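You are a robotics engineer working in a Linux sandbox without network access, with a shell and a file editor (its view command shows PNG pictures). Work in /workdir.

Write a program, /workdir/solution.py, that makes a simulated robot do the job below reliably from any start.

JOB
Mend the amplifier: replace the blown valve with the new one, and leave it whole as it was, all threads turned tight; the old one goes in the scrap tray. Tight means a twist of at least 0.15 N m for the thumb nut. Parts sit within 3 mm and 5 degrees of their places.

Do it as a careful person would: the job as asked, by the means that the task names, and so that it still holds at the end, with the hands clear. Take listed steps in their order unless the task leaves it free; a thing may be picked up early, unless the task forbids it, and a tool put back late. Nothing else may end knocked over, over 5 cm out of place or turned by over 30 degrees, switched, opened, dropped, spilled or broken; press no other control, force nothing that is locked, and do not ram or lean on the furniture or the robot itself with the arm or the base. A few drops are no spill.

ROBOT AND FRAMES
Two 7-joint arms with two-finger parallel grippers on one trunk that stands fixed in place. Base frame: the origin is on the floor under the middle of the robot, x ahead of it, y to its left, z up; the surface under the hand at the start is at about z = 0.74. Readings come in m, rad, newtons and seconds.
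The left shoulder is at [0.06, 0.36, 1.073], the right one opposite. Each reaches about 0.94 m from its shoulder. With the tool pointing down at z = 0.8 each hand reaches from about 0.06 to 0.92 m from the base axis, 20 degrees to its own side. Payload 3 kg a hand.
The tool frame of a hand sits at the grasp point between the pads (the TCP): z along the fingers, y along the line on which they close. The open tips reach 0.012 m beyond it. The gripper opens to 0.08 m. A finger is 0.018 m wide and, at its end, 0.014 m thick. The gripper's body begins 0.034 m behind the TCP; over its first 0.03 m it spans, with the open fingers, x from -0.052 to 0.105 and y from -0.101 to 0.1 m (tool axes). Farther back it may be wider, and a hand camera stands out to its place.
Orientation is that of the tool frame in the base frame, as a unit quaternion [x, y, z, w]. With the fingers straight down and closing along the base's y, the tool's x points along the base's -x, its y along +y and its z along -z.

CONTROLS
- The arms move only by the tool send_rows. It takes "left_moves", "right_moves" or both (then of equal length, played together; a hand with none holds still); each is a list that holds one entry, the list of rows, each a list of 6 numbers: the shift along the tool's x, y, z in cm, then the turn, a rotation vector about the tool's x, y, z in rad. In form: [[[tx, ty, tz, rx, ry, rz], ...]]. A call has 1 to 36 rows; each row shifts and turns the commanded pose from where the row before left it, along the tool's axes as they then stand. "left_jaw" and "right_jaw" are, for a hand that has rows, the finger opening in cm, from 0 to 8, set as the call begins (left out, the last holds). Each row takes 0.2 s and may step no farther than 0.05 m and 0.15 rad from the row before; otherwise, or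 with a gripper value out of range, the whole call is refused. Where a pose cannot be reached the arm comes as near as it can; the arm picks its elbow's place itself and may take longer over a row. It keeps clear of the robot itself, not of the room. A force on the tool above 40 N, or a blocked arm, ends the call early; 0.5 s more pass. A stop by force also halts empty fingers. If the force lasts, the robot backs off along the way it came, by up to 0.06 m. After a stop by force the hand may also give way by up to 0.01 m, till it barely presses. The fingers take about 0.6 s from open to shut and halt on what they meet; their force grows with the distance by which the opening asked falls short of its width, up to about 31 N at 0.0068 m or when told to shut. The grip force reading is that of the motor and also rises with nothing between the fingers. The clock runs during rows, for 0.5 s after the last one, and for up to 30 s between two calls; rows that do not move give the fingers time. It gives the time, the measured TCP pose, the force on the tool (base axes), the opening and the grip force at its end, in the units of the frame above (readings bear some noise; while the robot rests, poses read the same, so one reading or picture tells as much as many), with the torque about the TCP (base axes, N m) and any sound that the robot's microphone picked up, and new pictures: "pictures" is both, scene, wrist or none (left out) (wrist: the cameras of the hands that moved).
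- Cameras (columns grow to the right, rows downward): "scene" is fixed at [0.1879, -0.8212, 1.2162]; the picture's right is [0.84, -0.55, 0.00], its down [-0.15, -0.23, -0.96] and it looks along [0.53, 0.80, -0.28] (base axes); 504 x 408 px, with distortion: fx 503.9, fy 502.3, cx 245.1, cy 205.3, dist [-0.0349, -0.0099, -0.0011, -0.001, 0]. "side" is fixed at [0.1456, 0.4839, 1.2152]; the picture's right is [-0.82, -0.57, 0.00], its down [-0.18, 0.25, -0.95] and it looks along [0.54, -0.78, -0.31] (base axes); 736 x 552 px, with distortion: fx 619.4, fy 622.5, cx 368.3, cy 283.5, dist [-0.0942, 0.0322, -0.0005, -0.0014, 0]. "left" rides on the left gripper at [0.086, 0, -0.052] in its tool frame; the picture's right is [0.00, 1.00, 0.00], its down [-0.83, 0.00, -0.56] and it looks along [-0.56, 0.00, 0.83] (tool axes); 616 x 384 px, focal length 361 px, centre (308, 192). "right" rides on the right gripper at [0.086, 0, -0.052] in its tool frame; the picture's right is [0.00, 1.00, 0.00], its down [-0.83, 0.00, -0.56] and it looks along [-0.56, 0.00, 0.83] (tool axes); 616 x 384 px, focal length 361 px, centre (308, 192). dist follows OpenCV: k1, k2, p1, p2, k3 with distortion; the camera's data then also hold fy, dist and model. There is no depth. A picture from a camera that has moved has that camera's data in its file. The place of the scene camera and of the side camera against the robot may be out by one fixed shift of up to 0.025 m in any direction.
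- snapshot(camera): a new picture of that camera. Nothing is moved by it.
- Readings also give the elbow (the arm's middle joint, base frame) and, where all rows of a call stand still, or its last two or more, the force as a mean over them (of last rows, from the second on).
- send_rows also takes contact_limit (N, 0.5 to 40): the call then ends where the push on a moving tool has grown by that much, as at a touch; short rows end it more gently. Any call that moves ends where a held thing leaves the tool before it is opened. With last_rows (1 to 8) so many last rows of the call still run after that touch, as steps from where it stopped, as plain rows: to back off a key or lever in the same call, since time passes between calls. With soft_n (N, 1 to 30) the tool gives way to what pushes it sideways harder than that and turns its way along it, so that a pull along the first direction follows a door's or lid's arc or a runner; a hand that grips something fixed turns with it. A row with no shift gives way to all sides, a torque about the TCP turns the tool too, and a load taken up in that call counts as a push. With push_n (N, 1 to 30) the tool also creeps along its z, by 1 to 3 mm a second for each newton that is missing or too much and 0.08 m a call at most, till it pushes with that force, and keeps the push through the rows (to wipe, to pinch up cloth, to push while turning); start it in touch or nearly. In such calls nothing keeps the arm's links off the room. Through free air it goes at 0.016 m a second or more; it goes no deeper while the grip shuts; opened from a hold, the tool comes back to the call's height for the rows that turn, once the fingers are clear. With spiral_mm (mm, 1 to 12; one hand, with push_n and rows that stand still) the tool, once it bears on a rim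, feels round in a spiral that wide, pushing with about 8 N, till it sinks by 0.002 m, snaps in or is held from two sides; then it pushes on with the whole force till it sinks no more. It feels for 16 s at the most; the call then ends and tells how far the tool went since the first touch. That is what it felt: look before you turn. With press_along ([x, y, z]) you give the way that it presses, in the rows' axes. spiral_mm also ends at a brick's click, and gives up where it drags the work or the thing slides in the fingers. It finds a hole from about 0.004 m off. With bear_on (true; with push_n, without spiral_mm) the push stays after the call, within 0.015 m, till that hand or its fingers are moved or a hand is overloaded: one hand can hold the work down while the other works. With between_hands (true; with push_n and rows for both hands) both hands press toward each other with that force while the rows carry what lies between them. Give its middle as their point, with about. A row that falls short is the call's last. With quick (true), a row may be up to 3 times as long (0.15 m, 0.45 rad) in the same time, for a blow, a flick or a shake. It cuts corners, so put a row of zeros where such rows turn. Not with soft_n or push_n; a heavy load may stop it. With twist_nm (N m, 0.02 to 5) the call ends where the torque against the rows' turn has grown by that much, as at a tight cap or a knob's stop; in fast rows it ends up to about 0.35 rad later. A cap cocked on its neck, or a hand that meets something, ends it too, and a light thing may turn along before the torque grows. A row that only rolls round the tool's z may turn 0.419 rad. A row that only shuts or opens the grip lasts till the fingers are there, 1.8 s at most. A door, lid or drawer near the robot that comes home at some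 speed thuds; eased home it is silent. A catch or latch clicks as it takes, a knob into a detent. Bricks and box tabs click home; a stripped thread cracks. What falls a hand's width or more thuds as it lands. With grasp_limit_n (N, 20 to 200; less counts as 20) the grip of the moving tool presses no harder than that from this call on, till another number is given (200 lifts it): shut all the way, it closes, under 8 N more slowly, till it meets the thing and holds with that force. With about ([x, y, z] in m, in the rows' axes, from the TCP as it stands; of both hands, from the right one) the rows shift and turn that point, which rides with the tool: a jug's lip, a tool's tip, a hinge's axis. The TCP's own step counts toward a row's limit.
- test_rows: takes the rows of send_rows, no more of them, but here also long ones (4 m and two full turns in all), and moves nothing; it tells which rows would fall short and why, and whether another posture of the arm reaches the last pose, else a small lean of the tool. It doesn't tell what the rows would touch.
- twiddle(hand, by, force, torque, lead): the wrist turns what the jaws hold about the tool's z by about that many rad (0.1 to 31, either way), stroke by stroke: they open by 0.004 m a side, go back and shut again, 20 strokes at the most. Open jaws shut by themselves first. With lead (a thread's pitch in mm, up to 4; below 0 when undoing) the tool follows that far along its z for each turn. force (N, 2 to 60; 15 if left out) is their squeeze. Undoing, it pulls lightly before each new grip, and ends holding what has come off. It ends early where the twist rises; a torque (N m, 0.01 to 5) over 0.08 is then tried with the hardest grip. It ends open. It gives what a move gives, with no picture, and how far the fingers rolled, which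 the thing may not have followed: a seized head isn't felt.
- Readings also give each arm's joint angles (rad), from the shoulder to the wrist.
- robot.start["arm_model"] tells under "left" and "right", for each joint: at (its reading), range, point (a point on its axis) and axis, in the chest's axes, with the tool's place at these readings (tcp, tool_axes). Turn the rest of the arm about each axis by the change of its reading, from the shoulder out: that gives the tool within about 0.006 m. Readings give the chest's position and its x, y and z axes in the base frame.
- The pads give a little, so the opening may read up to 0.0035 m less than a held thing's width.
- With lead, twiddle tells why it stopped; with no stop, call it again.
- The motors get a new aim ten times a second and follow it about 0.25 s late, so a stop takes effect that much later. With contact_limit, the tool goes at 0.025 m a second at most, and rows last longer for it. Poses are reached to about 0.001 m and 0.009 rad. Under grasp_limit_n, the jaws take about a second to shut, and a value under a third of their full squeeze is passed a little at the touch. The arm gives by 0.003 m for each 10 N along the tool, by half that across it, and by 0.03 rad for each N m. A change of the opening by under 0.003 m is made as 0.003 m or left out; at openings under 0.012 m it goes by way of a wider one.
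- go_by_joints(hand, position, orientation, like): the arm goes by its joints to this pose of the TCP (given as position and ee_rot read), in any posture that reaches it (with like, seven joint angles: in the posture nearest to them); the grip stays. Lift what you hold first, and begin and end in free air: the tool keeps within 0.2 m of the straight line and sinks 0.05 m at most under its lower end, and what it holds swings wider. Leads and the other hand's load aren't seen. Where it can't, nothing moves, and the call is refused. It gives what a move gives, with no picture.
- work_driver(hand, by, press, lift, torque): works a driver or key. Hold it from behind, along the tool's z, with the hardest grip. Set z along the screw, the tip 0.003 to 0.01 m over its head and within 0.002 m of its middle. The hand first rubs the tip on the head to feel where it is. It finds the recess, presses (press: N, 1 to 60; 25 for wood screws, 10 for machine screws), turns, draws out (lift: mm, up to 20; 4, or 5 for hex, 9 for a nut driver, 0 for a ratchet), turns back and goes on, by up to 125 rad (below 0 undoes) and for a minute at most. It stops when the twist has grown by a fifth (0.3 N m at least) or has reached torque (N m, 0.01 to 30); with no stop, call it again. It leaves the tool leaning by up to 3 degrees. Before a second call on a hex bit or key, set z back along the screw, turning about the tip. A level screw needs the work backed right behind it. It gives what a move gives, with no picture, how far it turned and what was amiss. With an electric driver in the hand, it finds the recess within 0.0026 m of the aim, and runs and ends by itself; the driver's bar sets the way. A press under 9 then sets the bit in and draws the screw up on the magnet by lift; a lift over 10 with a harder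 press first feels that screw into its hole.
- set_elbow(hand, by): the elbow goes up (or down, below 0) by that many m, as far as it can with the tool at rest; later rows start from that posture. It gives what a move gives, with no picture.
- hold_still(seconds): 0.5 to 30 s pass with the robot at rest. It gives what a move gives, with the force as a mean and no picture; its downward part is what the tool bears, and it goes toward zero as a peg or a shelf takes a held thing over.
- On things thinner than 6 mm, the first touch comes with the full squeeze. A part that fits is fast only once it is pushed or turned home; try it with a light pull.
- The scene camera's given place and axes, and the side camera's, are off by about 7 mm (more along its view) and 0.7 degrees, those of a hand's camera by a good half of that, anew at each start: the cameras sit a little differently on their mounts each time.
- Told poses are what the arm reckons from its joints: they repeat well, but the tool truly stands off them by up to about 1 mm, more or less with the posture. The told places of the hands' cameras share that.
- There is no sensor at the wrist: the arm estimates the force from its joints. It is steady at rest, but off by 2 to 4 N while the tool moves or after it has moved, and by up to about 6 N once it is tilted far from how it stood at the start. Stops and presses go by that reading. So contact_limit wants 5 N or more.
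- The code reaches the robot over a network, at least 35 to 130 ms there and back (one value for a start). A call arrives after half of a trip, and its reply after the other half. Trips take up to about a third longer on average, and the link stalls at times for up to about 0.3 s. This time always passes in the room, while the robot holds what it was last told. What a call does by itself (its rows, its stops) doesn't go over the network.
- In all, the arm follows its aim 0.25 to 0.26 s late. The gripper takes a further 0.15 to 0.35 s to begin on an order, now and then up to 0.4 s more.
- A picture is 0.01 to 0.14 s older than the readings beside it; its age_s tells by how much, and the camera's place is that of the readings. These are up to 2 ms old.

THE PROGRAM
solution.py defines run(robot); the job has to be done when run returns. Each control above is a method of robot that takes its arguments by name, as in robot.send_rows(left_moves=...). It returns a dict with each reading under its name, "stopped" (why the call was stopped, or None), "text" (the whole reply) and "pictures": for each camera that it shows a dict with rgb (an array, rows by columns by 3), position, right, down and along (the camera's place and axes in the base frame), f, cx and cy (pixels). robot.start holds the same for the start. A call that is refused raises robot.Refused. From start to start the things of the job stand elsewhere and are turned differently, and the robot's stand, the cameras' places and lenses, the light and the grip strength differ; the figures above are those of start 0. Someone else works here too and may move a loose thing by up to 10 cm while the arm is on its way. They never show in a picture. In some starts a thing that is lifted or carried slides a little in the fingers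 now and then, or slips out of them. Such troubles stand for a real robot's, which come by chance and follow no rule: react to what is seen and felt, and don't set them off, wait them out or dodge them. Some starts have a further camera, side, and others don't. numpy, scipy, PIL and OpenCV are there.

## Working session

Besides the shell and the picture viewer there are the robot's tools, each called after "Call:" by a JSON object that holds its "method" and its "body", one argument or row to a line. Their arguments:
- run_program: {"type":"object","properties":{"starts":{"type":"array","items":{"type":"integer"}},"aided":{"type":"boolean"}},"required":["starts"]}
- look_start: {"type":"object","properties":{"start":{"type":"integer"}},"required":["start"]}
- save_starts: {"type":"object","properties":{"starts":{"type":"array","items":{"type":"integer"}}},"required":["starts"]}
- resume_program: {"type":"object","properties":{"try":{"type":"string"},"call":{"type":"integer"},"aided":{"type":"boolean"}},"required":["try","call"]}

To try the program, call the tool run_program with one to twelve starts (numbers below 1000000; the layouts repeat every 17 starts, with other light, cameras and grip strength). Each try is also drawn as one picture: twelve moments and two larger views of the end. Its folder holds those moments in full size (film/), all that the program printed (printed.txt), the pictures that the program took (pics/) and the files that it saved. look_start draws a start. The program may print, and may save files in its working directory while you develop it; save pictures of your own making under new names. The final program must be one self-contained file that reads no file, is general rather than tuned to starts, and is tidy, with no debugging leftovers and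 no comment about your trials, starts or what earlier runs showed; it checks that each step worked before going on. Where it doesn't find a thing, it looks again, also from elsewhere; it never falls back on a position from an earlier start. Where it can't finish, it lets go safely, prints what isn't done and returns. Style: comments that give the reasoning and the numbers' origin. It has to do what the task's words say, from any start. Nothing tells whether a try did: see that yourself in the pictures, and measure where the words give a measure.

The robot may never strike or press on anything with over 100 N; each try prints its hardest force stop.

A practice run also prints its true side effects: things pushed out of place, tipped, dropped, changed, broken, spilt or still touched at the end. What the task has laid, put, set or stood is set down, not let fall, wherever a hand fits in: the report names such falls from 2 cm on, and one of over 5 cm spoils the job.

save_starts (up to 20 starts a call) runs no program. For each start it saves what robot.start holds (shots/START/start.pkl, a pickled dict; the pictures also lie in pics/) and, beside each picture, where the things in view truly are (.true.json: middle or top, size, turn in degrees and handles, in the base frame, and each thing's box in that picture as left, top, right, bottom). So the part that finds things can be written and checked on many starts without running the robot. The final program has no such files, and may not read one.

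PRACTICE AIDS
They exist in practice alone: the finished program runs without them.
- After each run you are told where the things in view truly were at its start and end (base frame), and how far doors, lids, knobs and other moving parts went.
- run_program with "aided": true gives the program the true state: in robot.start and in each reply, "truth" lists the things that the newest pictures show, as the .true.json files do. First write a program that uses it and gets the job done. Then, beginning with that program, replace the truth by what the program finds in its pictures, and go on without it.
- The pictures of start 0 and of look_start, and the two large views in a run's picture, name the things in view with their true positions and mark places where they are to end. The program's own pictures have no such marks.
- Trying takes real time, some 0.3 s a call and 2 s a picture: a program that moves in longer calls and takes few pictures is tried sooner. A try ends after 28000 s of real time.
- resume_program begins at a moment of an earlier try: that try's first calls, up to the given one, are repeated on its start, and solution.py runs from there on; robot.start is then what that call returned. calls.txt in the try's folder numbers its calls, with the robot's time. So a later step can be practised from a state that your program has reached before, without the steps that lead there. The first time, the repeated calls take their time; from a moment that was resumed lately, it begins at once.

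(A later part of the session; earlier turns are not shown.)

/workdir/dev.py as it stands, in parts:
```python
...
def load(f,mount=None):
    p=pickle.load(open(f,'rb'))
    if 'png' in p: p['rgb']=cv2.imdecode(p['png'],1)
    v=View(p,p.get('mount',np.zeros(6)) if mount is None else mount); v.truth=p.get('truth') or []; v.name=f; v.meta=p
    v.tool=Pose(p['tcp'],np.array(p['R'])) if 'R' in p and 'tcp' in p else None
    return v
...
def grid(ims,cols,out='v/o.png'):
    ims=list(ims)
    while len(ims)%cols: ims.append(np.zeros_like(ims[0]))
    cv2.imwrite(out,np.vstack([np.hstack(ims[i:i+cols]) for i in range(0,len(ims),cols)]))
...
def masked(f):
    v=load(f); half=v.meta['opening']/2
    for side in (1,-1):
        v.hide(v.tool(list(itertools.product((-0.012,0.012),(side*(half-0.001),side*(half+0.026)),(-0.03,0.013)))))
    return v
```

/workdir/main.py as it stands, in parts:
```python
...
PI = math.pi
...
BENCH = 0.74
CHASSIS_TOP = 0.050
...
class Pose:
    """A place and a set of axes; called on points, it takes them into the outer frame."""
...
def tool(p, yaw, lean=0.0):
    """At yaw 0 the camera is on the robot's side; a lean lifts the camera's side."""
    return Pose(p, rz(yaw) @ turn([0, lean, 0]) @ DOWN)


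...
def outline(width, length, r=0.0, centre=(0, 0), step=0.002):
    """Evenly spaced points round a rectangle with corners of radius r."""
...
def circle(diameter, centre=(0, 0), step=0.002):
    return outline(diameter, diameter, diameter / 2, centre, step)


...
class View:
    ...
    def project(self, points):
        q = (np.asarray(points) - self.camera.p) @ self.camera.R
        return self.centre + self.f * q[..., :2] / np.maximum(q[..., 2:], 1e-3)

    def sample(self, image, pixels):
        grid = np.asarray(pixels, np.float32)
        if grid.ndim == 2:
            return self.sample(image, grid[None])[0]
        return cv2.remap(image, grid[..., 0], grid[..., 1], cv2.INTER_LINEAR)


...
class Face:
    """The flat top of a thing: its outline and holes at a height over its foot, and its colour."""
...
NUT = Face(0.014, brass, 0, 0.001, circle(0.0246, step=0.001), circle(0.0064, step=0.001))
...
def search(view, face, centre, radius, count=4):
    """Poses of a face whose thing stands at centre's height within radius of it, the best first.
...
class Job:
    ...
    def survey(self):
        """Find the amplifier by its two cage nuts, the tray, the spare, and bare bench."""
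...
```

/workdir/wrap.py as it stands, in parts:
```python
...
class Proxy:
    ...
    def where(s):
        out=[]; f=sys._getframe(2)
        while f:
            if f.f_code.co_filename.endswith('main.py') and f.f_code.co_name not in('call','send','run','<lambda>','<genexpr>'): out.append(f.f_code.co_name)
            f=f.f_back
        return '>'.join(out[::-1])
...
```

View /workdir/v/o.png

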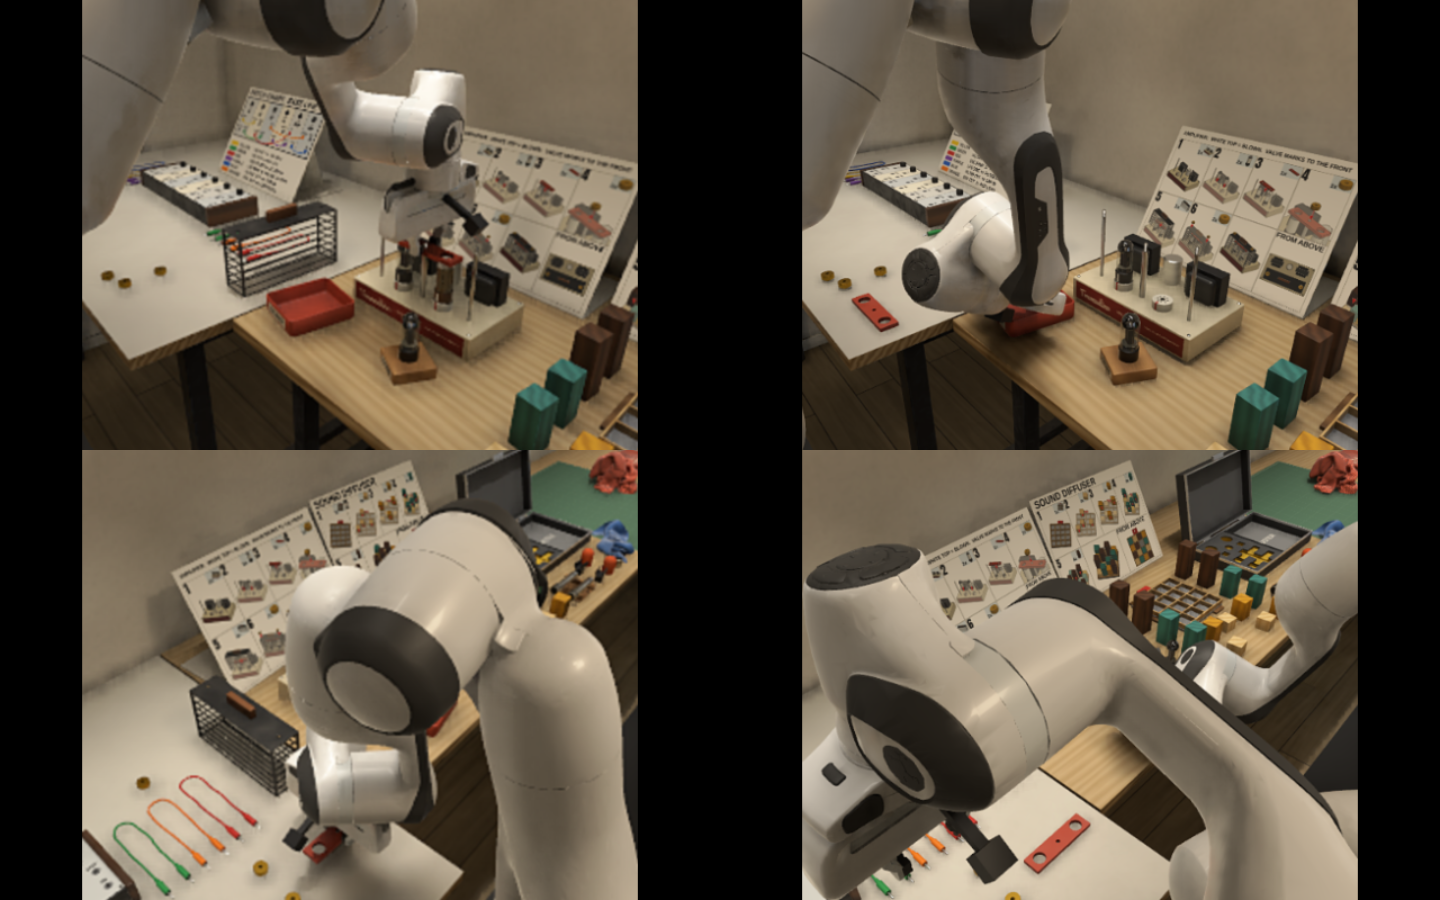

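```bash
cd /workdir && cat > t3.py <<'E'
from dev import *
for f in sorted(glob.glob('runs/020_start1/p*right_calibrate*.pkl')):
    v=masked(f); out=[]
    for c in ([0.656,-0.096,0.915],[0.656,0.106,0.915]):
        r=search(v,NUT,np.array(c),0.02,count=1)
        out.append([(round(float(p.score),2),round(float(p.support),2),((p.p-c)[:2]*1e3).round(1).tolist()) for p in r])
    print(f[16:21],(v.meta['mount']*1e3).round(1),round(v.tool.yaw,1),out)
E
python3 t3.py
cat > t4.py <<'E'
from dev import *
X,Y=np.meshgrid(np.arange(0.2,0.9,0.005),np.arange(-0.7,0.7,0.005),indexing="ij")
def bb(view,th=0.03,area=0.008,sig=2):
    image = cv2.GaussianBlur(view.rgb, (0, 0), sig)
    logs, grey = np.log(image + 25), image.mean(2)
    slope = np.sqrt((cv2.Sobel(logs, -1, 1, 0) ** 2 + cv2.Sobel(logs, -1, 0, 1) ** 2).max(2)) / 8
    even = (slope < th) & (grey > 0.4 * np.percentile(grey, 80))
    even = cv2.erode(even * view.usable, np.ones((3, 3)))
    cells = view.sample(even, view.project(np.stack([X, Y, np.full_like(X, BENCH)], -1))) > 0.99
    cells = cv2.morphologyEx(cells.astype(np.uint8), cv2.MORPH_OPEN, np.ones((4, 4), np.uint8))
    _, labels, stats, _ = cv2.connectedComponentsWithStats(cells, connectivity=4)
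    wide = stats[:, cv2.CC_STAT_AREA] * 0.005 ** 2 > area
    return wide[labels] & (labels > 0)
ims=[]
for s in (0,1,2,3,4,6,7,10):
    bare=np.zeros(X.shape,bool); top=np.zeros(X.shape+(3,),np.float32); n=np.zeros(X.shape)
    for f in sorted(glob.glob(f'runs/020_start{s}/p*survey.pkl')):
        v=masked(f); bare|=bb(v,0.022); px=v.project(np.stack([X,Y,0*X+BENCH],-1)); u=v.sample(v.usable,px)>0.99
        top[u]+=v.sample(v.rgb,px)[u]; n+=u
    top/=np.maximum(n,1)[...,None]; top[bare]=top[bare]*0.6+[0,90,0]; im=top.astype(np.uint8)[::-1,::-1,::-1]
    ims.append(cv2.resize(im,None,fx=2,fy=2))
grid(ims,3)
E
python3 t4.py
```

```text
p016_ [0. 0. 0. 0. 0. 0.] 0.0 [[(0.76, 0.93, [5.1, -8.5])], [(0.69, 0.82, [8.5, 1.8])]]
p017_ [0. 0. 0. 0. 0. 0.] 0.8 [[(0.82, 0.83, [6.0, -3.9])], [(0.71, 0.93, [8.4, 6.8])]]
p018_ [0. 0. 0. 0. 0. 0.] -0.8 [[(0.7, 0.92, [2.1, -10.9])], [(0.76, 0.79, [4.5, -1.5])]]
p019_ [0. 0. 0. 0. 0. 0.] 0.0 [[(0.71, 0.62, [5.5, -10.3])], [(0.71, 0.57, [9.0, 5.3])]]
p020_ [ 3.7 -4.3  0.2  0.3 -3.6 -3.6] -0.7 [[], []]
p021_ [ 3.7 -4.3  0.2  0.3 -3.6 -3.6] 0.7 [[], []]
p022_ [ 3.7 -4.3  0.2  0.3 -3.6 -3.6] 2.1 [[], []]
p023_ [ 3.7 -4.3  0.2  0.3 -3.6 -3.6] -2.8 [[], []]
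p024_ [ 3.7 -4.3  0.2  0.3 -3.6 -3.6] -0.4 [[], []]
p025_ [ 3.7 -4.3  0.2  0.3 -3.6 -3.6] 1.0 [[], []]
p026_ [ 3.7 -4.3  0.2  0.3 -3.6 -3.6] 2.4 [[], []]
p027_ [ 3.7 -4.3  0.2  0.3 -3.6 -3.6] -2.5 [[], []]
```

View /workdir/v/o.png

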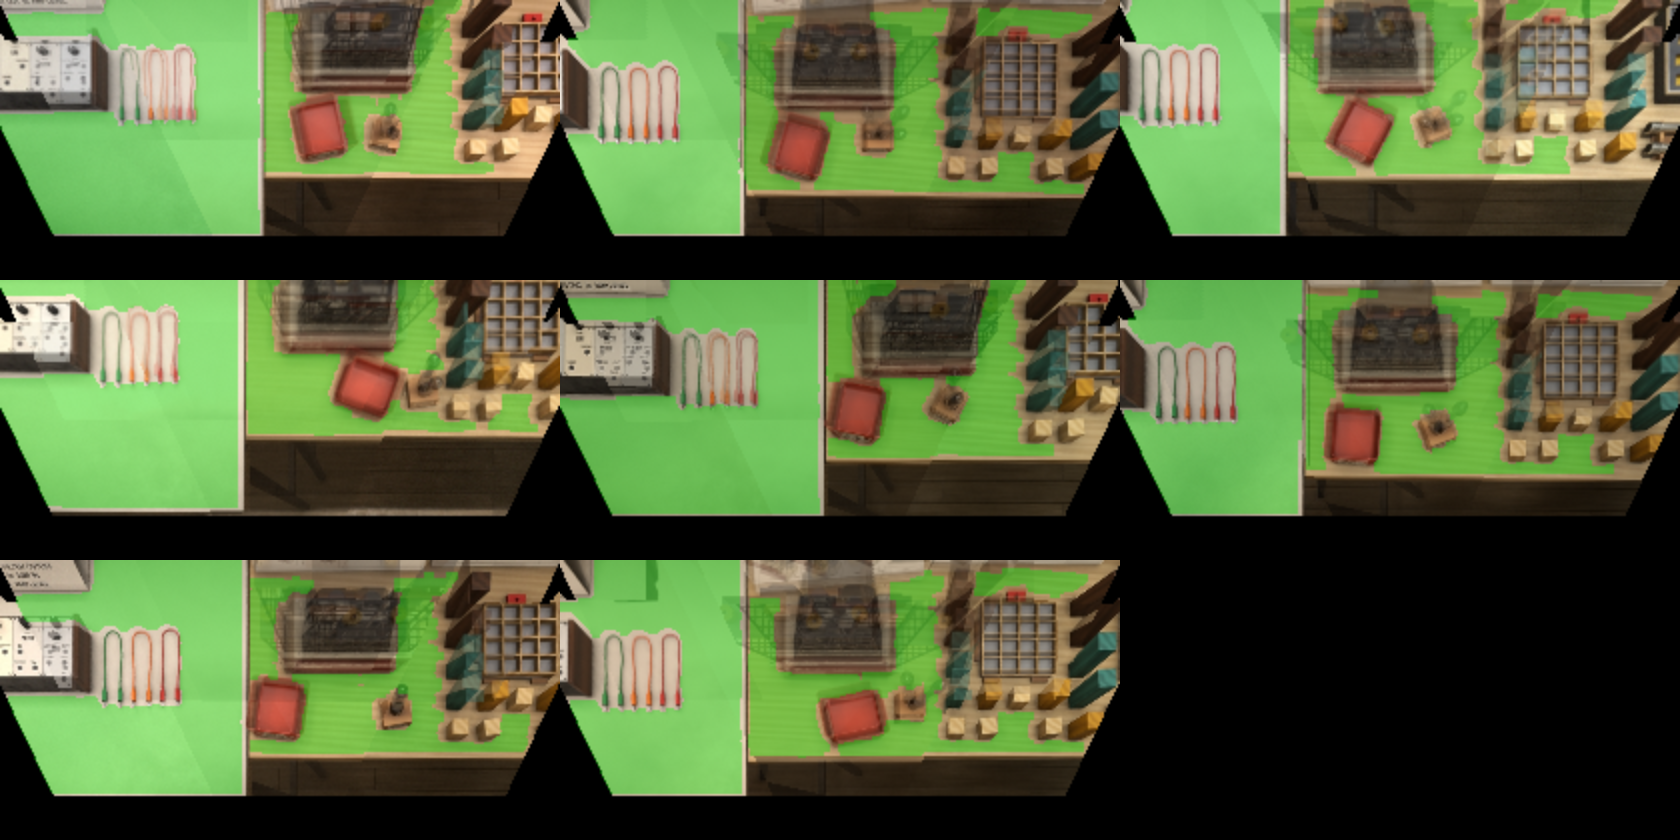

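```bash
cd /workdir && cat > t5.py <<'E'
from dev import *
CH=Face(CHASSIS_TOP,None,PI,0.003,outline(0.16,0.24,0.004,(0.037,0),0.003))
ims=[]
for s,pat in ((0,'p004*'),(0,'*pick_blown*'),(6,'*pick_blown*')):
    f=sorted(glob.glob(f'runs/020_start{s}/{pat}'))[0]
    last=sorted(glob.glob(f'runs/020_start{s}/*pick_blown*'))[0]; m=pickle.load(open(last,'rb'))
    v=load(f,m['mount']); amp=Pose(*m['amp'])
    im=(255*(v.rgb/255)**0.8).astype(np.uint8)[:,:,::-1]; im=cv2.resize(im,None,fx=1.5,fy=1.5,interpolation=cv2.INTER_CUBIC)
    for q in v.project(amp(CH.points)): cv2.circle(im,tuple(np.round(q*1.5+0.25).astype(int)),1,(0,255,0),-1)
    ims.append(im)
# top-down at chassis height, cage off
v=load(sorted(glob.glob('runs/020_start0/*fit_spare-read_mark*')+glob.glob('runs/020_start0/*read_mark-watch*'))[-1]); amp=Pose(*v.meta['amp'])
X,Y=np.meshgrid(np.linspace(0.13,-0.062,576),np.linspace(0.154,-0.154,924),indexing='ij')
im=v.sample(v.rgb,v.project(amp(np.stack([X,Y,0*X+CHASSIS_TOP],-1)))).astype(np.uint8)[:,:,::-1].copy()
for p in CH.points: cv2.circle(im,(int((0.154-p[1])*3000),int((0.13-p[0])*3000)),1,(0,255,0),-1)
ims.append(im); grid(ims,2)
E
python3 t5.py; grep -h -E "push_n=(12|18|24|30)" runs/016_start*/log.txt runs/020_start*/log.txt | grep snap | sed -E 's/.*(push_n.{1,5}).* p=(\[[^]]*\]).*F=(\[[^]]*\]).*/\1 \2 \3/'; grep -l crack runs/0*/log.txt
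```

```text
push_n=18 [0.7064, -0.2387, 0.866] [0.8, -1.8, 16.1]
push_n=24 [0.7058, 0.0093, 0.8659] [-7.2, 5.4, 22.2]
push_n=24 [0.6567, -0.039, 0.8663] [-1.9, 3.2, 23.0]
```

View /workdir/v/o.png

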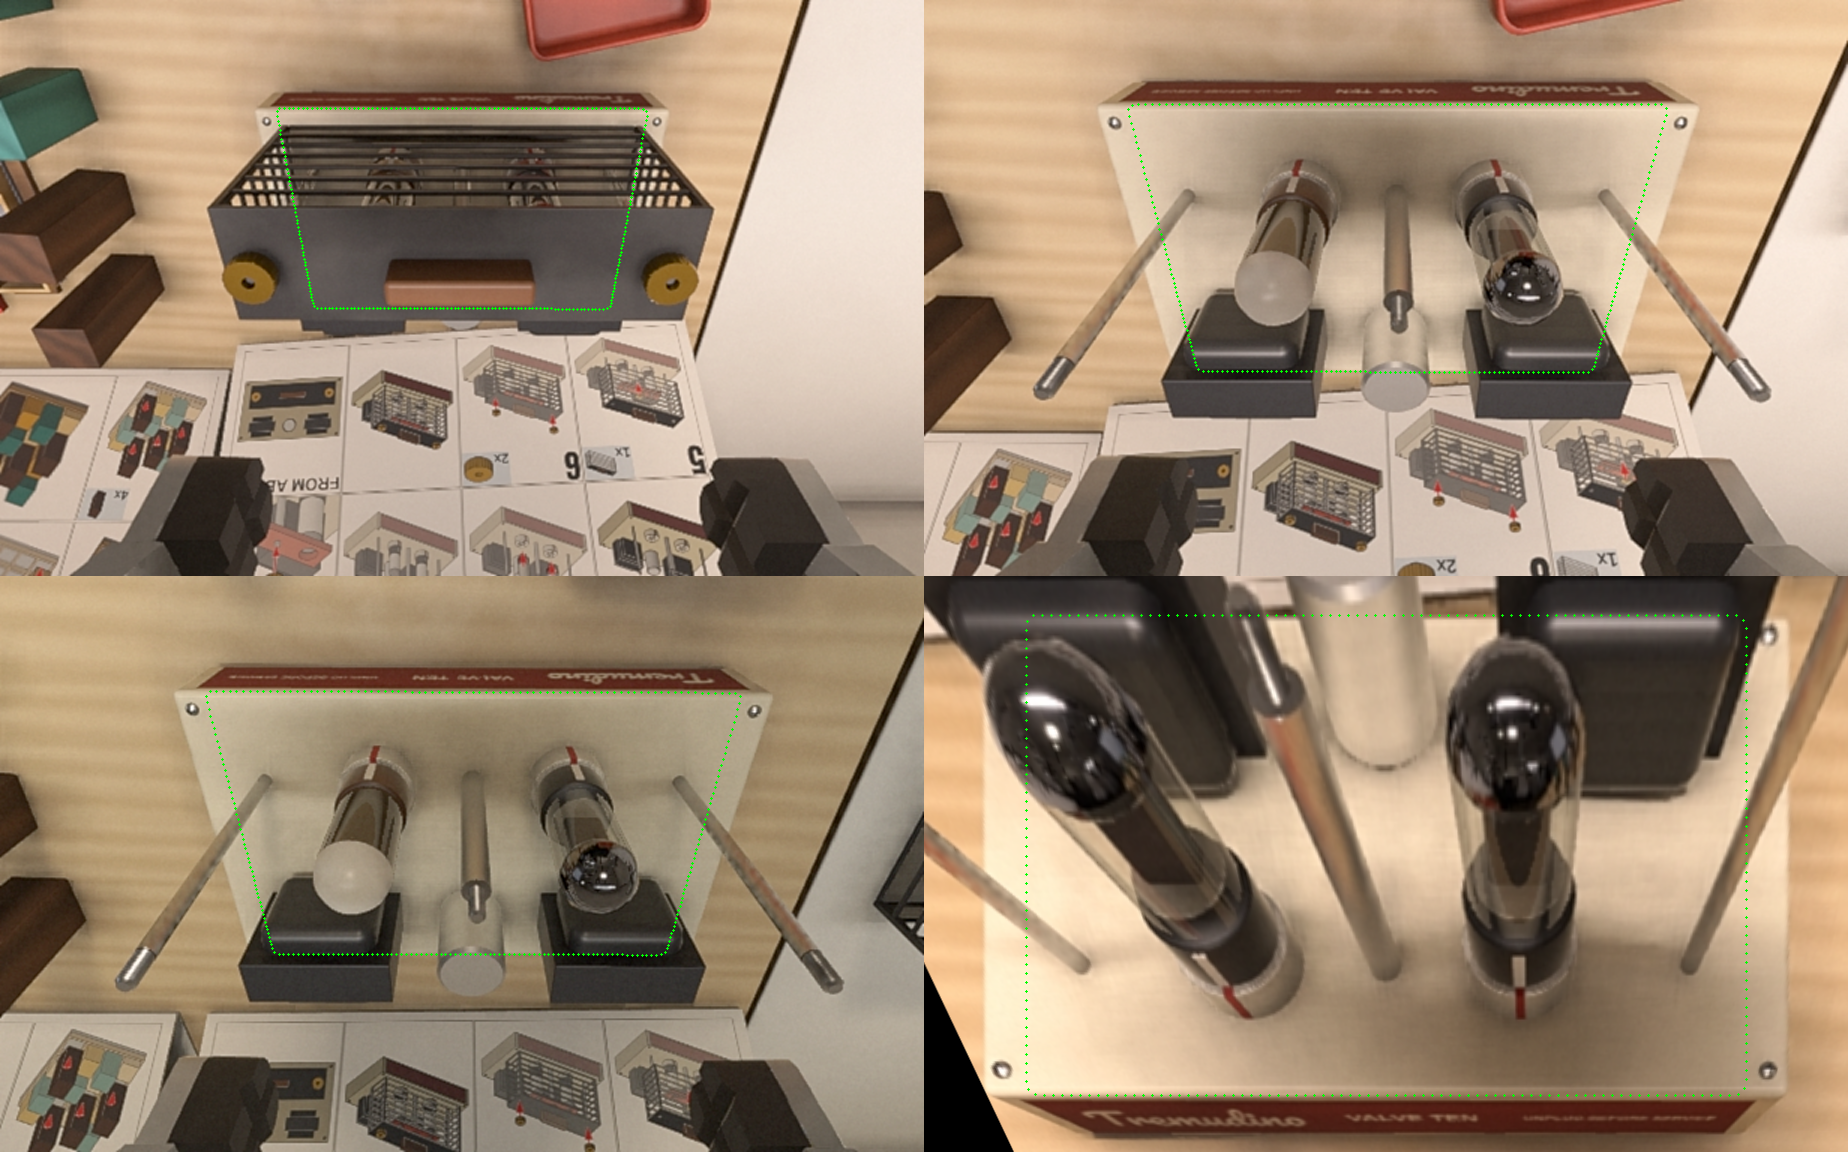

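```bash
cd /workdir && cat > t5.py <<'E'
from dev import *
ims=[]
for s in (0,2,6):
    v=load(sorted(glob.glob(f'runs/020_start{s}/*read_mark-watch*'))[-1]); amp=Pose(*v.meta['amp'])
    Z,Y=np.meshgrid(np.linspace(0.06,-0.01,280),np.linspace(0.15,-0.15,1200),indexing='ij')
    px=v.project(amp(np.stack([0*Y-0.043,Y,Z],-1))); im=v.sample(v.rgb,px).astype(np.uint8)[:,:,::-1].copy()
    r=v.sample(v.rg-v.gb,px); m=(r>0.3).astype(np.uint8); m=cv2.morphologyEx(m,cv2.MORPH_OPEN,np.ones((5,5)))
    ys=np.where(m[100:200].mean(0)>0.5)[0]; zs=np.where(m[:,100:1100].mean(1)>0.5)[0]
    print(Y[0,ys[[0,-1]]]*1e3,Z[zs[[0,-1]],0]*1e3,np.median(r[60:200,200:1000]))
    ims.append(im)
grid(ims,1)
E
python3 t5.py
```

```text
[ 122.73 -123.73] [42.19 12.33] 0.39722335
[ 121.23 -122.98] [42.44 14.34] 0.32998073
[ 122.73 -121.98] [42.94 14.34] 0.34724262
```

View /workdir/v/o.png

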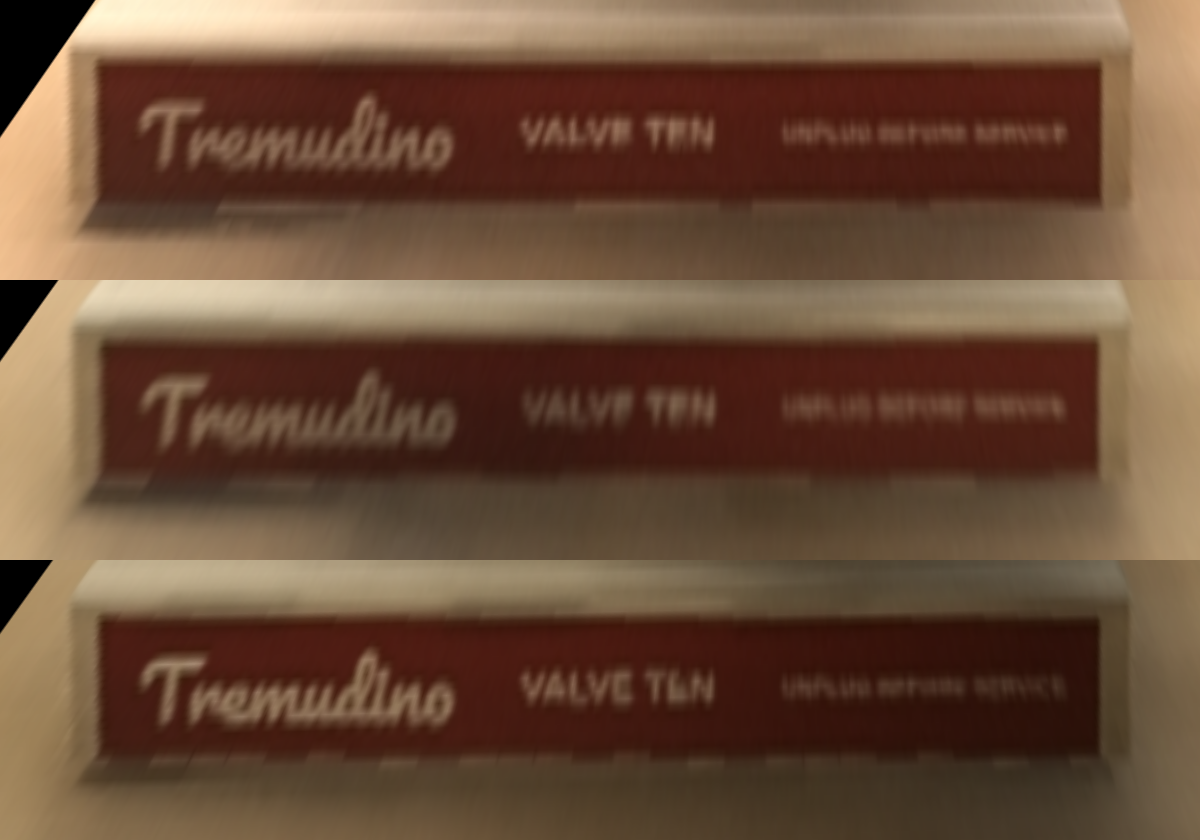

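```bash
cd /workdir && wc -l main.py && sed -n 1,420p main.py
```

```text
1279 main.py
"""Replace an amplifier's blown valve, in the order that its leaflet gives.

Off come the two cage nuts, the cage, the retainer's nut and the retainer; the valve with the white
top is laid in the scrap tray; the spare goes in with its mark to the front; all goes back on.
Lengths are in m, angles in rad. The parts' sizes are their own; every place is found in pictures.
"""
import itertools
import math

import cv2
import numpy as np
from scipy.optimize import least_squares
from scipy.spatial.transform import Rotation

PI = math.pi
UP = np.array([0.0, 0.0, 1.0])
DOWN = np.diag([-1.0, 1.0, -1.0])  # the tool's axes with the fingers down, closing along y
CAMERA = np.array([0.086, 0, -0.052])  # in the tool's frame

# The amplifier. Its frame lies on the bench under the middle of the cage, its front towards -x.
BENCH = 0.74
CHASSIS_TOP = 0.050
CAGE_TOP = 0.175
RETAINER_SEAT = 0.140
VALVE_SEAT = 0.0515  # where the spigot of a seated valve ends
STUD_Y = 0.101
SOCKET_Y = 0.045
THREAD = 0.006  # six turns of thread, under 4 mm of plain tip
PITCH = 0.001
TRAY_FLOOR = 0.004
SPARE_FOOT = BENCH + 0.008  # the spigot hangs in the holder's hole

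REACH = 0.77  # level distance from a shoulder, fingers down, with 3 cm in hand
WRIST_MIDDLE = -0.785  # of the last joint's range
STROKE = 4.7  # leaves that joint 0.5 rad at either end


class Trouble(Exception):
    """A step did not work out."""


class Slipped(Trouble):
    """The thing is no longer between the fingers."""


# ---------------------------------------------------------------------------- geometry

def turn(vector):
    return Rotation.from_rotvec(vector).as_matrix()


def rz(angle):
    return turn([0, 0, angle])


def wrap(angle, period=2 * PI):
    return (angle + period / 2) % period - period / 2


def at(xy, z):
    return np.array([xy[0], xy[1], z], float)


def apart(a, b):
    """Level distance."""
    return math.hypot(a[0] - b[0], a[1] - b[1])


def ramp(x, zero, one):
    return np.clip((x - zero) / (one - zero), 0, 1).astype(np.float32)


class Pose:
    """A place and a set of axes; called on points, it takes them into the outer frame."""

    def __init__(self, p=(0, 0, 0), R=np.eye(3)):
        self.p, self.R = np.array(p, float), R

    def __call__(self, points):
        return self.p + np.asarray(points) @ self.R.T

    def __matmul__(self, other):
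        return Pose(self(other.p), self.R @ other.R)

    def inv(self):
        return Pose(-self.R.T @ self.p, self.R.T)

    def nudged(self, six):
        return self @ Pose(six[:3], turn(six[3:]))

    def raised(self, height):
        return Pose(self.p + height * UP, self.R)

    def level(self, z):
        return Pose(at(self.p, z), self.R)

    def turned(self, angle):
        return Pose(self.p, rz(angle) @ self.R)

    def turn_to(self, other):
        return Rotation.from_matrix(self.R.T @ other.R).as_rotvec()

    @property
    def yaw(self):
        return math.atan2(-self.R[0, 1], self.R[1, 1])

    @property
    def tilt(self):
        return math.acos(min(1.0, abs(self.R[2, 2])))


def tool(p, yaw, lean=0.0):
    """At yaw 0 the camera is on the robot's side; a lean lifts the camera's side."""
    return Pose(p, rz(yaw) @ turn([0, lean, 0]) @ DOWN)


def watching(target, yaw, distance, slant=0.59):
    """The upright tool pose whose camera sees the target this far off the plumb line (0.59: its axis)."""
    pose = tool((0, 0, 0), yaw)
    sight = np.array([-math.sin(slant), 0, math.cos(slant)])
    return Pose(target - pose(CAMERA + distance * sight), pose.R)


def outline(width, length, r=0.0, centre=(0, 0), step=0.002):
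    """Evenly spaced points round a rectangle with corners of radius r."""
    points = []
    for k, (sx, sy) in enumerate(((1, 1), (-1, 1), (-1, -1), (1, -1))):
        a = (k + np.linspace(0, 1, 16)) * PI / 2
        points += zip(sx * (width / 2 - r) + r * np.cos(a), sy * (length / 2 - r) + r * np.sin(a))
    points = np.array(points + points[:1])
    run = np.r_[0, np.cumsum(np.linalg.norm(np.diff(points, axis=0), axis=1))]
    n = 4 * round(run[-1] / step / 4)
    return np.stack([np.interp((np.arange(n) + 0.5) * run[-1] / n, run, c) for c in points.T], 1) + centre


def circle(diameter, centre=(0, 0), step=0.002):
    return outline(diameter, diameter, diameter / 2, centre, step)


def block(width, length, top, centre=(0, 0)):
    """Points that fill an upright block, 1 cm apart, for keeping the gripper off it."""
    axes = [np.linspace(a, b, 1 + math.ceil((b - a) / 0.01))
            for a, b in ((-width / 2, width / 2), (-length / 2, length / 2), (0, top))]
    return np.stack(np.meshgrid(*axes), -1).reshape(-1, 3) + at(centre, 0)


# ---------------------------------------------------------------------------- seeing

class View:
    """A hand camera's picture, with the camera's place put right by its measured mounting error."""

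    def __init__(self, picture, mount):
        self.rgb = picture["rgb"].astype(np.float32)
        self.told = Pose(picture["position"], np.array([picture[k] for k in ("right", "down", "along")]).T)
        self.camera = self.told.nudged(mount)
        self.f, self.centre = picture["f"], np.array([picture["cx"], picture["cy"]])
        # Ratios of the channels do not change with the light's strength.
        logs = np.log(cv2.GaussianBlur(self.rgb, (0, 0), 1) + 3)
        self.rg, self.gb = logs[..., 0] - logs[..., 1], logs[..., 1] - logs[..., 2]
        self.light = np.exp(logs[..., 1])
        self.usable = np.ones_like(self.light)

    def hide(self, points):
        """Leave out the part of the picture that a thing with these corners covers."""
        hull = cv2.convexHull(np.round(self.project(points)).astype(np.int32))
        cv2.fillConvexPoly(self.usable, hull, 0)

    def project(self, points):
        q = (np.asarray(points) - self.camera.p) @ self.camera.R
        return self.centre + self.f * q[..., :2] / np.maximum(q[..., 2:], 1e-3)

    def sample(self, image, pixels):
        grid = np.asarray(pixels, np.float32)
        if grid.ndim == 2:
            return self.sample(image, grid[None])[0]
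        return cv2.remap(image, grid[..., 0], grid[..., 1], cv2.INTER_LINEAR)


def brass(view):
    """Brass has far less blue than green (log ratio near 1.1; the wooden bench has 0.35)."""
    return ramp(view.gb - 0.5 * view.rg, 0.22, 0.4)


def red(view):
    return ramp(view.rg - view.gb, 0.1, 0.3)


def dark_grey(view):
    return ramp(view.light, 160, 110) * ramp(view.rg + view.gb, 0.6, 0.4)


def beech(view):
    return ramp(view.rg, 0.15, 0.27) * ramp(view.rg, 0.65, 0.55) * ramp(view.gb, 0.8, 0.6) * ramp(view.light, 35, 55)


class Face:
    """The flat top of a thing: its outline and holes at a height over its foot, and its colour."""

    def __init__(self, height, colour, period, cell, *loops):
        self.height, self.colour, self.period, self.cell, self.loops = height, colour, period, cell, loops
        xy = np.vstack(loops)
        along = np.vstack([np.roll(loop, -1, 0) - np.roll(loop, 1, 0) for loop in loops])
        self.points = np.c_[xy, np.full(len(xy), height)]
        self.tangents = np.c_[along / np.linalg.norm(along, axis=1, keepdims=True), np.zeros(len(xy))]
        self.radius = np.linalg.norm(xy, axis=1).max()

    def edges(self, eye):
        return self.points, self.tangents

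    def kernels(self, yaw):
        """Templates for the colour within and for the edges' direction (as doubled angles)."""
        k, R = math.ceil(self.radius / self.cell) + 1, rz(yaw)[:2, :2]
        inside, cos, sin = np.zeros((3, 2 * k + 1, 2 * k + 1), np.float32)
        cv2.fillPoly(inside, [np.round(loop @ R.T / self.cell + k)[:, ::-1].astype(np.int32) for loop in self.loops], 1)
        cells = tuple(np.round(self.points[:, :2] @ R.T / self.cell + k).astype(int).T)
        a = 2 * (np.arctan2(self.tangents[:, 1], self.tangents[:, 0]) + yaw)
        np.add.at(cos, cells, -np.cos(a) / len(a))
        np.add.at(sin, cells, -np.sin(a) / len(a))
        return inside / inside.sum(), cos, sin


NUT = Face(0.014, brass, 0, 0.001, circle(0.0246, step=0.001), circle(0.0064, step=0.001))
CAGE = Face(0.125, dark_grey, PI, 0.003, outline(0.066, 0.236, step=0.003),
            *(circle(0.007, (0, y)) for y in (-STUD_Y, STUD_Y)))
RETAINER = Face(0.008, red, PI, 0.002, outline(0.034, 0.132), circle(0.007),
                *(circle(0.023, (0, y)) for y in (-SOCKET_Y, SOCKET_Y)))
TRAY = Face(0.035, red, PI, 0.003, outline(0.13, 0.11, 0.012, step=0.003))
HOLDER = Face(0.022, beech, PI / 2, 0.002, outline(0.07, 0.07, 0.002))
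DOME = np.array([0, 0, 0.078])  # the middle of a valve's top, which is a half ball
GLASS_R, BASE_R = 0.0143, 0.016


def valve_edges(eye):
    """What stands out of a valve whose glass is clear: the dark base and the dark top."""
    towards = math.atan2(eye[1], eye[0])
    parts = []
    a = towards + np.linspace(-1.2, 1.2, 25)
    out = np.stack([np.cos(a), np.sin(a), 0 * a], 1)
    for r, z in ((BASE_R - 0.0003, 0.015), (GLASS_R, 0.0735)):
        parts.append((r * out + z * UP, np.cross(UP, out)))
    graze = math.acos(min(1.0, BASE_R / max(apart(eye, DOME), 1e-6)))
    for a in (towards - graze, towards + graze):
        side = [[BASE_R * math.cos(a), BASE_R * math.sin(a), z] for z in np.linspace(0.017, 0.034, 12)]
        parts.append((np.array(side), np.tile(UP, (12, 1))))
    sight = (DOME - eye) / np.linalg.norm(DOME - eye)
    across = np.cross(sight, UP)
    across /= np.linalg.norm(across)
    a = np.linspace(0, PI, 36)[:, None]
    out = across * np.cos(a) + np.cross(across, sight) * np.sin(a)
    parts.append((DOME + GLASS_R * out, np.cross(sight, out)))
    return tuple(np.vstack(x) for x in zip(*parts))


def held_cage_edges(eye):
    """From the hand only the plate's long sides show, and the foot of the handle's near end."""
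    x = np.linspace(-0.004, 0.004, 16)
    end = np.stack([x, np.full(16, math.copysign(0.033, eye[1])), np.full(16, CAGE.height)], 1)
    near = (CAGE.points[:, 1] * np.sign(eye[1]) > -0.005) & (abs(CAGE.points[:, 1]) < 0.075)
    return np.vstack([CAGE.points[near], end]), np.vstack([CAGE.tangents[near], np.tile([1.0, 0, 0], (16, 1))])


def nearest_edges(view, points, tangents, reach):
    """For each point of a model, the plainest edge within reach pixels across it."""
    pixels = view.project(points)
    along = view.project(points + 1e-4 * tangents) - pixels
    along /= np.linalg.norm(along, axis=1, keepdims=True) + 1e-12
    normal = along[:, ::-1] * [1, -1]
    steps = np.arange(-reach - 1.5, reach + 1.6, 0.5)
    line = pixels[:, None] + steps[:, None] * normal[:, None]
    profile = sum(view.sample(view.rgb, line + k * along[:, None]) for k in (-1, 0, 1)) / 3
    slope = np.linalg.norm(profile[:, 4:] - profile[:, :-4], axis=2)
    steps, before, peak, after = steps[3:-3], slope[:, :-2], slope[:, 1:-1], slope[:, 2:]
    peak = peak * (peak >= before) * (peak > after)
    best = np.arange(len(peak)), np.argmax(peak * np.exp(-0.5 * (steps / reach) ** 2), 1)
    before, peak, after = before[best], peak[best], after[best]
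    offset = steps[best[1]] + 0.25 * np.clip((before - after) / np.minimum(before - 2 * peak + after, -1e-6), -1, 1)
    seen = np.minimum(view.sample(view.usable, line[:, 0]), view.sample(view.usable, line[:, -1])) > 0.99
    # Steps of under 3 grey levels are grain; from 20 on an edge is beyond doubt.
    return pixels + offset[:, None] * normal, normal, seen * ramp(peak, 3, 20), seen


def fit(views, edges, frame, play, local=Pose(), reaches=(5, 3, 2)):
    """Lay a model's edges on the pictures' by shifting and turning its frame.

    play says how far each of the six motions is to be expected (0: not at all). The pose that
    is returned has support: the share of its edge points that the picture bears out.
    """
    play = np.array(play, float)
    basis = np.diag(play)[play > 0]
    x = np.zeros(len(basis))
    for reach in reaches:
        pose = frame.nudged(x @ basis) @ local
        models = [(view, *edges(pose.inv()(view.camera.p))) for view in views]
        matches = [nearest_edges(view, pose(points), tangents @ pose.R.T, reach) for view, points, tangents in models]
        pixels, normal, weight, seen = map(np.concatenate, zip(*matches))

        def miss(x):
            moved = frame.nudged(x @ basis) @ local
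            return ((np.vstack([view.project(moved(points)) for view, points, _ in models]) - pixels) * normal).sum(1)

        error = miss(x)
        J = np.stack([(miss(x + 1e-3 * d) - error) * 1e3 for d in np.eye(len(x))], 1)
        for _ in range(4):
            w = weight / (1 + (error / (0.3 * reach)) ** 2)
            step = -np.linalg.solve(J.T * w @ J + np.eye(len(x)), J.T * w @ error + x)
            x, error = x + step, error + J @ step
    pose = frame.nudged(x @ basis) @ local
    pose.support = (weight * (abs(error) < 1.2)).sum() / max(seen.sum(), 0.5 * len(seen))
    return pose


def search(view, face, centre, radius, count=4):
    """Poses of a face whose thing stands at centre's height within radius of it, the best first.

    The picture is redrawn as seen from straight above at the face's height, where the face has
    its true size and shape from whatever side the camera looks.
    """
    n = round((radius + face.radius) / face.cell) + 3
    axis = np.arange(-n, n + 1) * face.cell
    X, Y = np.meshgrid(axis + centre[0], axis + centre[1], indexing="ij")
    pixels = view.project(np.stack([X, Y, np.full_like(X, centre[2] + face.height)], -1))
    seen = cv2.erode(view.sample(view.usable, pixels), np.ones((3, 3)))
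    top = cv2.GaussianBlur(view.sample(view.rgb, pixels), (0, 0), 0.8)
    gx, gy = cv2.Sobel(top, -1, 0, 1) / 4, cv2.Sobel(top, -1, 1, 0) / 4
    xx, yy, xy = (gx * gx).sum(2), (gy * gy).sum(2), (gx * gy).sum(2)
    weight = seen / (xx + yy + 14 ** 2)  # all edges well over 14 grey levels count alike
    maps = view.sample(face.colour(view), pixels) * seen, (xx - yy) * weight, 2 * xy * weight
    best, yaws = np.zeros((2, *seen.shape))
    for yaw in np.arange(0, face.period, 1.5 * face.cell / face.radius) if face.period else [0]:
        kernels = face.kernels(yaw)
        colour, cos, sin, shown = (cv2.filter2D(m, -1, k, borderType=cv2.BORDER_CONSTANT)
                                   for m, k in zip((*maps, seen), (*kernels, kernels[0])))
        score = colour * (cos + sin) / np.maximum(shown, 0.65) ** 2  # a third may be out of sight
        yaws[score > best] = yaw
        best = np.maximum(best, score)
    best[np.hypot(X - centre[0], Y - centre[1]) > radius] = 0
    found = []
    for _ in range(count):
        i = np.unravel_index(best.argmax(), best.shape)
        if best[i] < 0.25:
            break
        pose = fit([view], face.edges, Pose((X[i], Y[i], centre[2]), rz(yaws[i])),
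                   (0.01, 0.01, 0, 0, 0, 0.1 * bool(face.period)))
        pose.score = best[i]
        if pose.support > 0.5:
            found.append(pose)
        best[np.hypot(X - X[i], Y - Y[i]) < face.radius] = 0
    return found


def dome_light(view, valve):
    """The middling brightness of a valve's top; a mirror's few highlights do not count."""
    spots = np.vstack([circle(d) for d in (0.006, 0.012, 0.018)])
    return float(np.median(view.sample(view.light, view.project(valve(DOME) + spots @ view.camera.R.T[:2]))))


def upright_valve(view, guess):
    return fit([view], valve_edges, guess, (0.005, 0.005, 0, 0, 0, 0), reaches=(8, 5, 3, 2))


def search_spare(view, centre, radius):
    """Holders in which a valve with a dark top stands."""
    found = []
    for holder in search(view, HOLDER, at(centre, BENCH), radius, count=8):
        valve = upright_valve(view, holder.level(SPARE_FOOT))
        wood = np.median(view.sample(view.light, view.project(holder(HOLDER.points * [0.85, 0.85, 1]))))
        if valve.support > 0.5 and apart(valve.p, holder.p) < 0.008 and dome_light(view, valve) < 0.7 * wood:
            valve.score = holder.score * valve.support
            found.append(valve)
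    return sorted(found, key=lambda pose: -pose.score)


def mark_yaw(view, valve):
    """The valve's yaw by the white stripe on its base (0: stripe towards -x), or None."""
    eye = view.camera.p - valve.p
    a = math.atan2(eye[1], eye[0]) + np.radians(np.arange(-75, 76))
    rings = [valve.p + np.stack([BASE_R * np.cos(a), BASE_R * np.sin(a), 0 * a + z], 1) for z in (0.019, 0.023, 0.027, 0.031)]
    # The stripe, 14 degrees wide, runs up the whole base, which a glint does not.
    light = np.min(view.sample(view.light, view.project(np.array(rings))), 0)
    flank = np.maximum(light[:-30], light[30:])
    i = int(np.argmax((light[15:-15] + 5) / (flank + 5)))
    if light[i + 15] + 5 < 1.4 * (flank[i] + 5):
        return None
    weight = np.maximum(light[i:i + 31] - (light[i + 15] + flank[i]) / 2, 0)
    return wrap(float(weight @ a[i:i + 31] / weight.sum()) + PI)


def bare_bench(view, X, Y):
    """Which cells of the bench's plane lie in a wide, even, bright stretch with nothing on it."""
    image = cv2.GaussianBlur(view.rgb, (0, 0), 1.5)
    logs, grey = np.log(image + 25), image.mean(2)
    slope = np.sqrt((cv2.Sobel(logs, -1, 1, 0) ** 2 + cv2.Sobel(logs, -1, 0, 1) ** 2).max(2)) / 8
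    even = (slope < 0.022) & (grey > 0.5 * np.percentile(grey, 80))  # the floor is far darker
    even = cv2.erode(even * view.usable, np.ones((3, 3)))
    cells = view.sample(even, view.project(np.stack([X, Y, np.full_like(X, BENCH)], -1))) > 0.99
    cells = cv2.morphologyEx(cells.astype(np.uint8), cv2.MORPH_OPEN, np.ones((5, 5), np.uint8))
    _, labels, stats, _ = cv2.connectedComponentsWithStats(cells, connectivity=4)
    wide = stats[:, cv2.CC_STAT_AREA] * (X[1, 0] - X[0, 0]) ** 2 > 0.04  # more than any thing's top
    return wide[labels] & (labels > 0)


# ---------------------------------------------------------------------------- moving

class Hand:
    """One arm: straight moves to absolute poses, moves till touch, and its camera."""

    def __init__(self, robot, readings, name):
        self.robot, self.readings, self.name = robot, readings, name
        self.side = 1 if name == "left" else -1
        self.shoulder = (0.06, 0.36 * self.side)
        self.rest = tool((0.3, 0.62 * self.side, 1.15), 0)
        self.aim = self.pose  # rows count from the commanded pose, so it is kept track of
        self.mount = np.zeros(6)  # the camera's error on its mount
        self.amp = None  # the amplifier's frame as this arm reckons it
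        self.load = None

    def read(self, key):
        return self.readings[f"{self.name}_{key}"]

    @property
```

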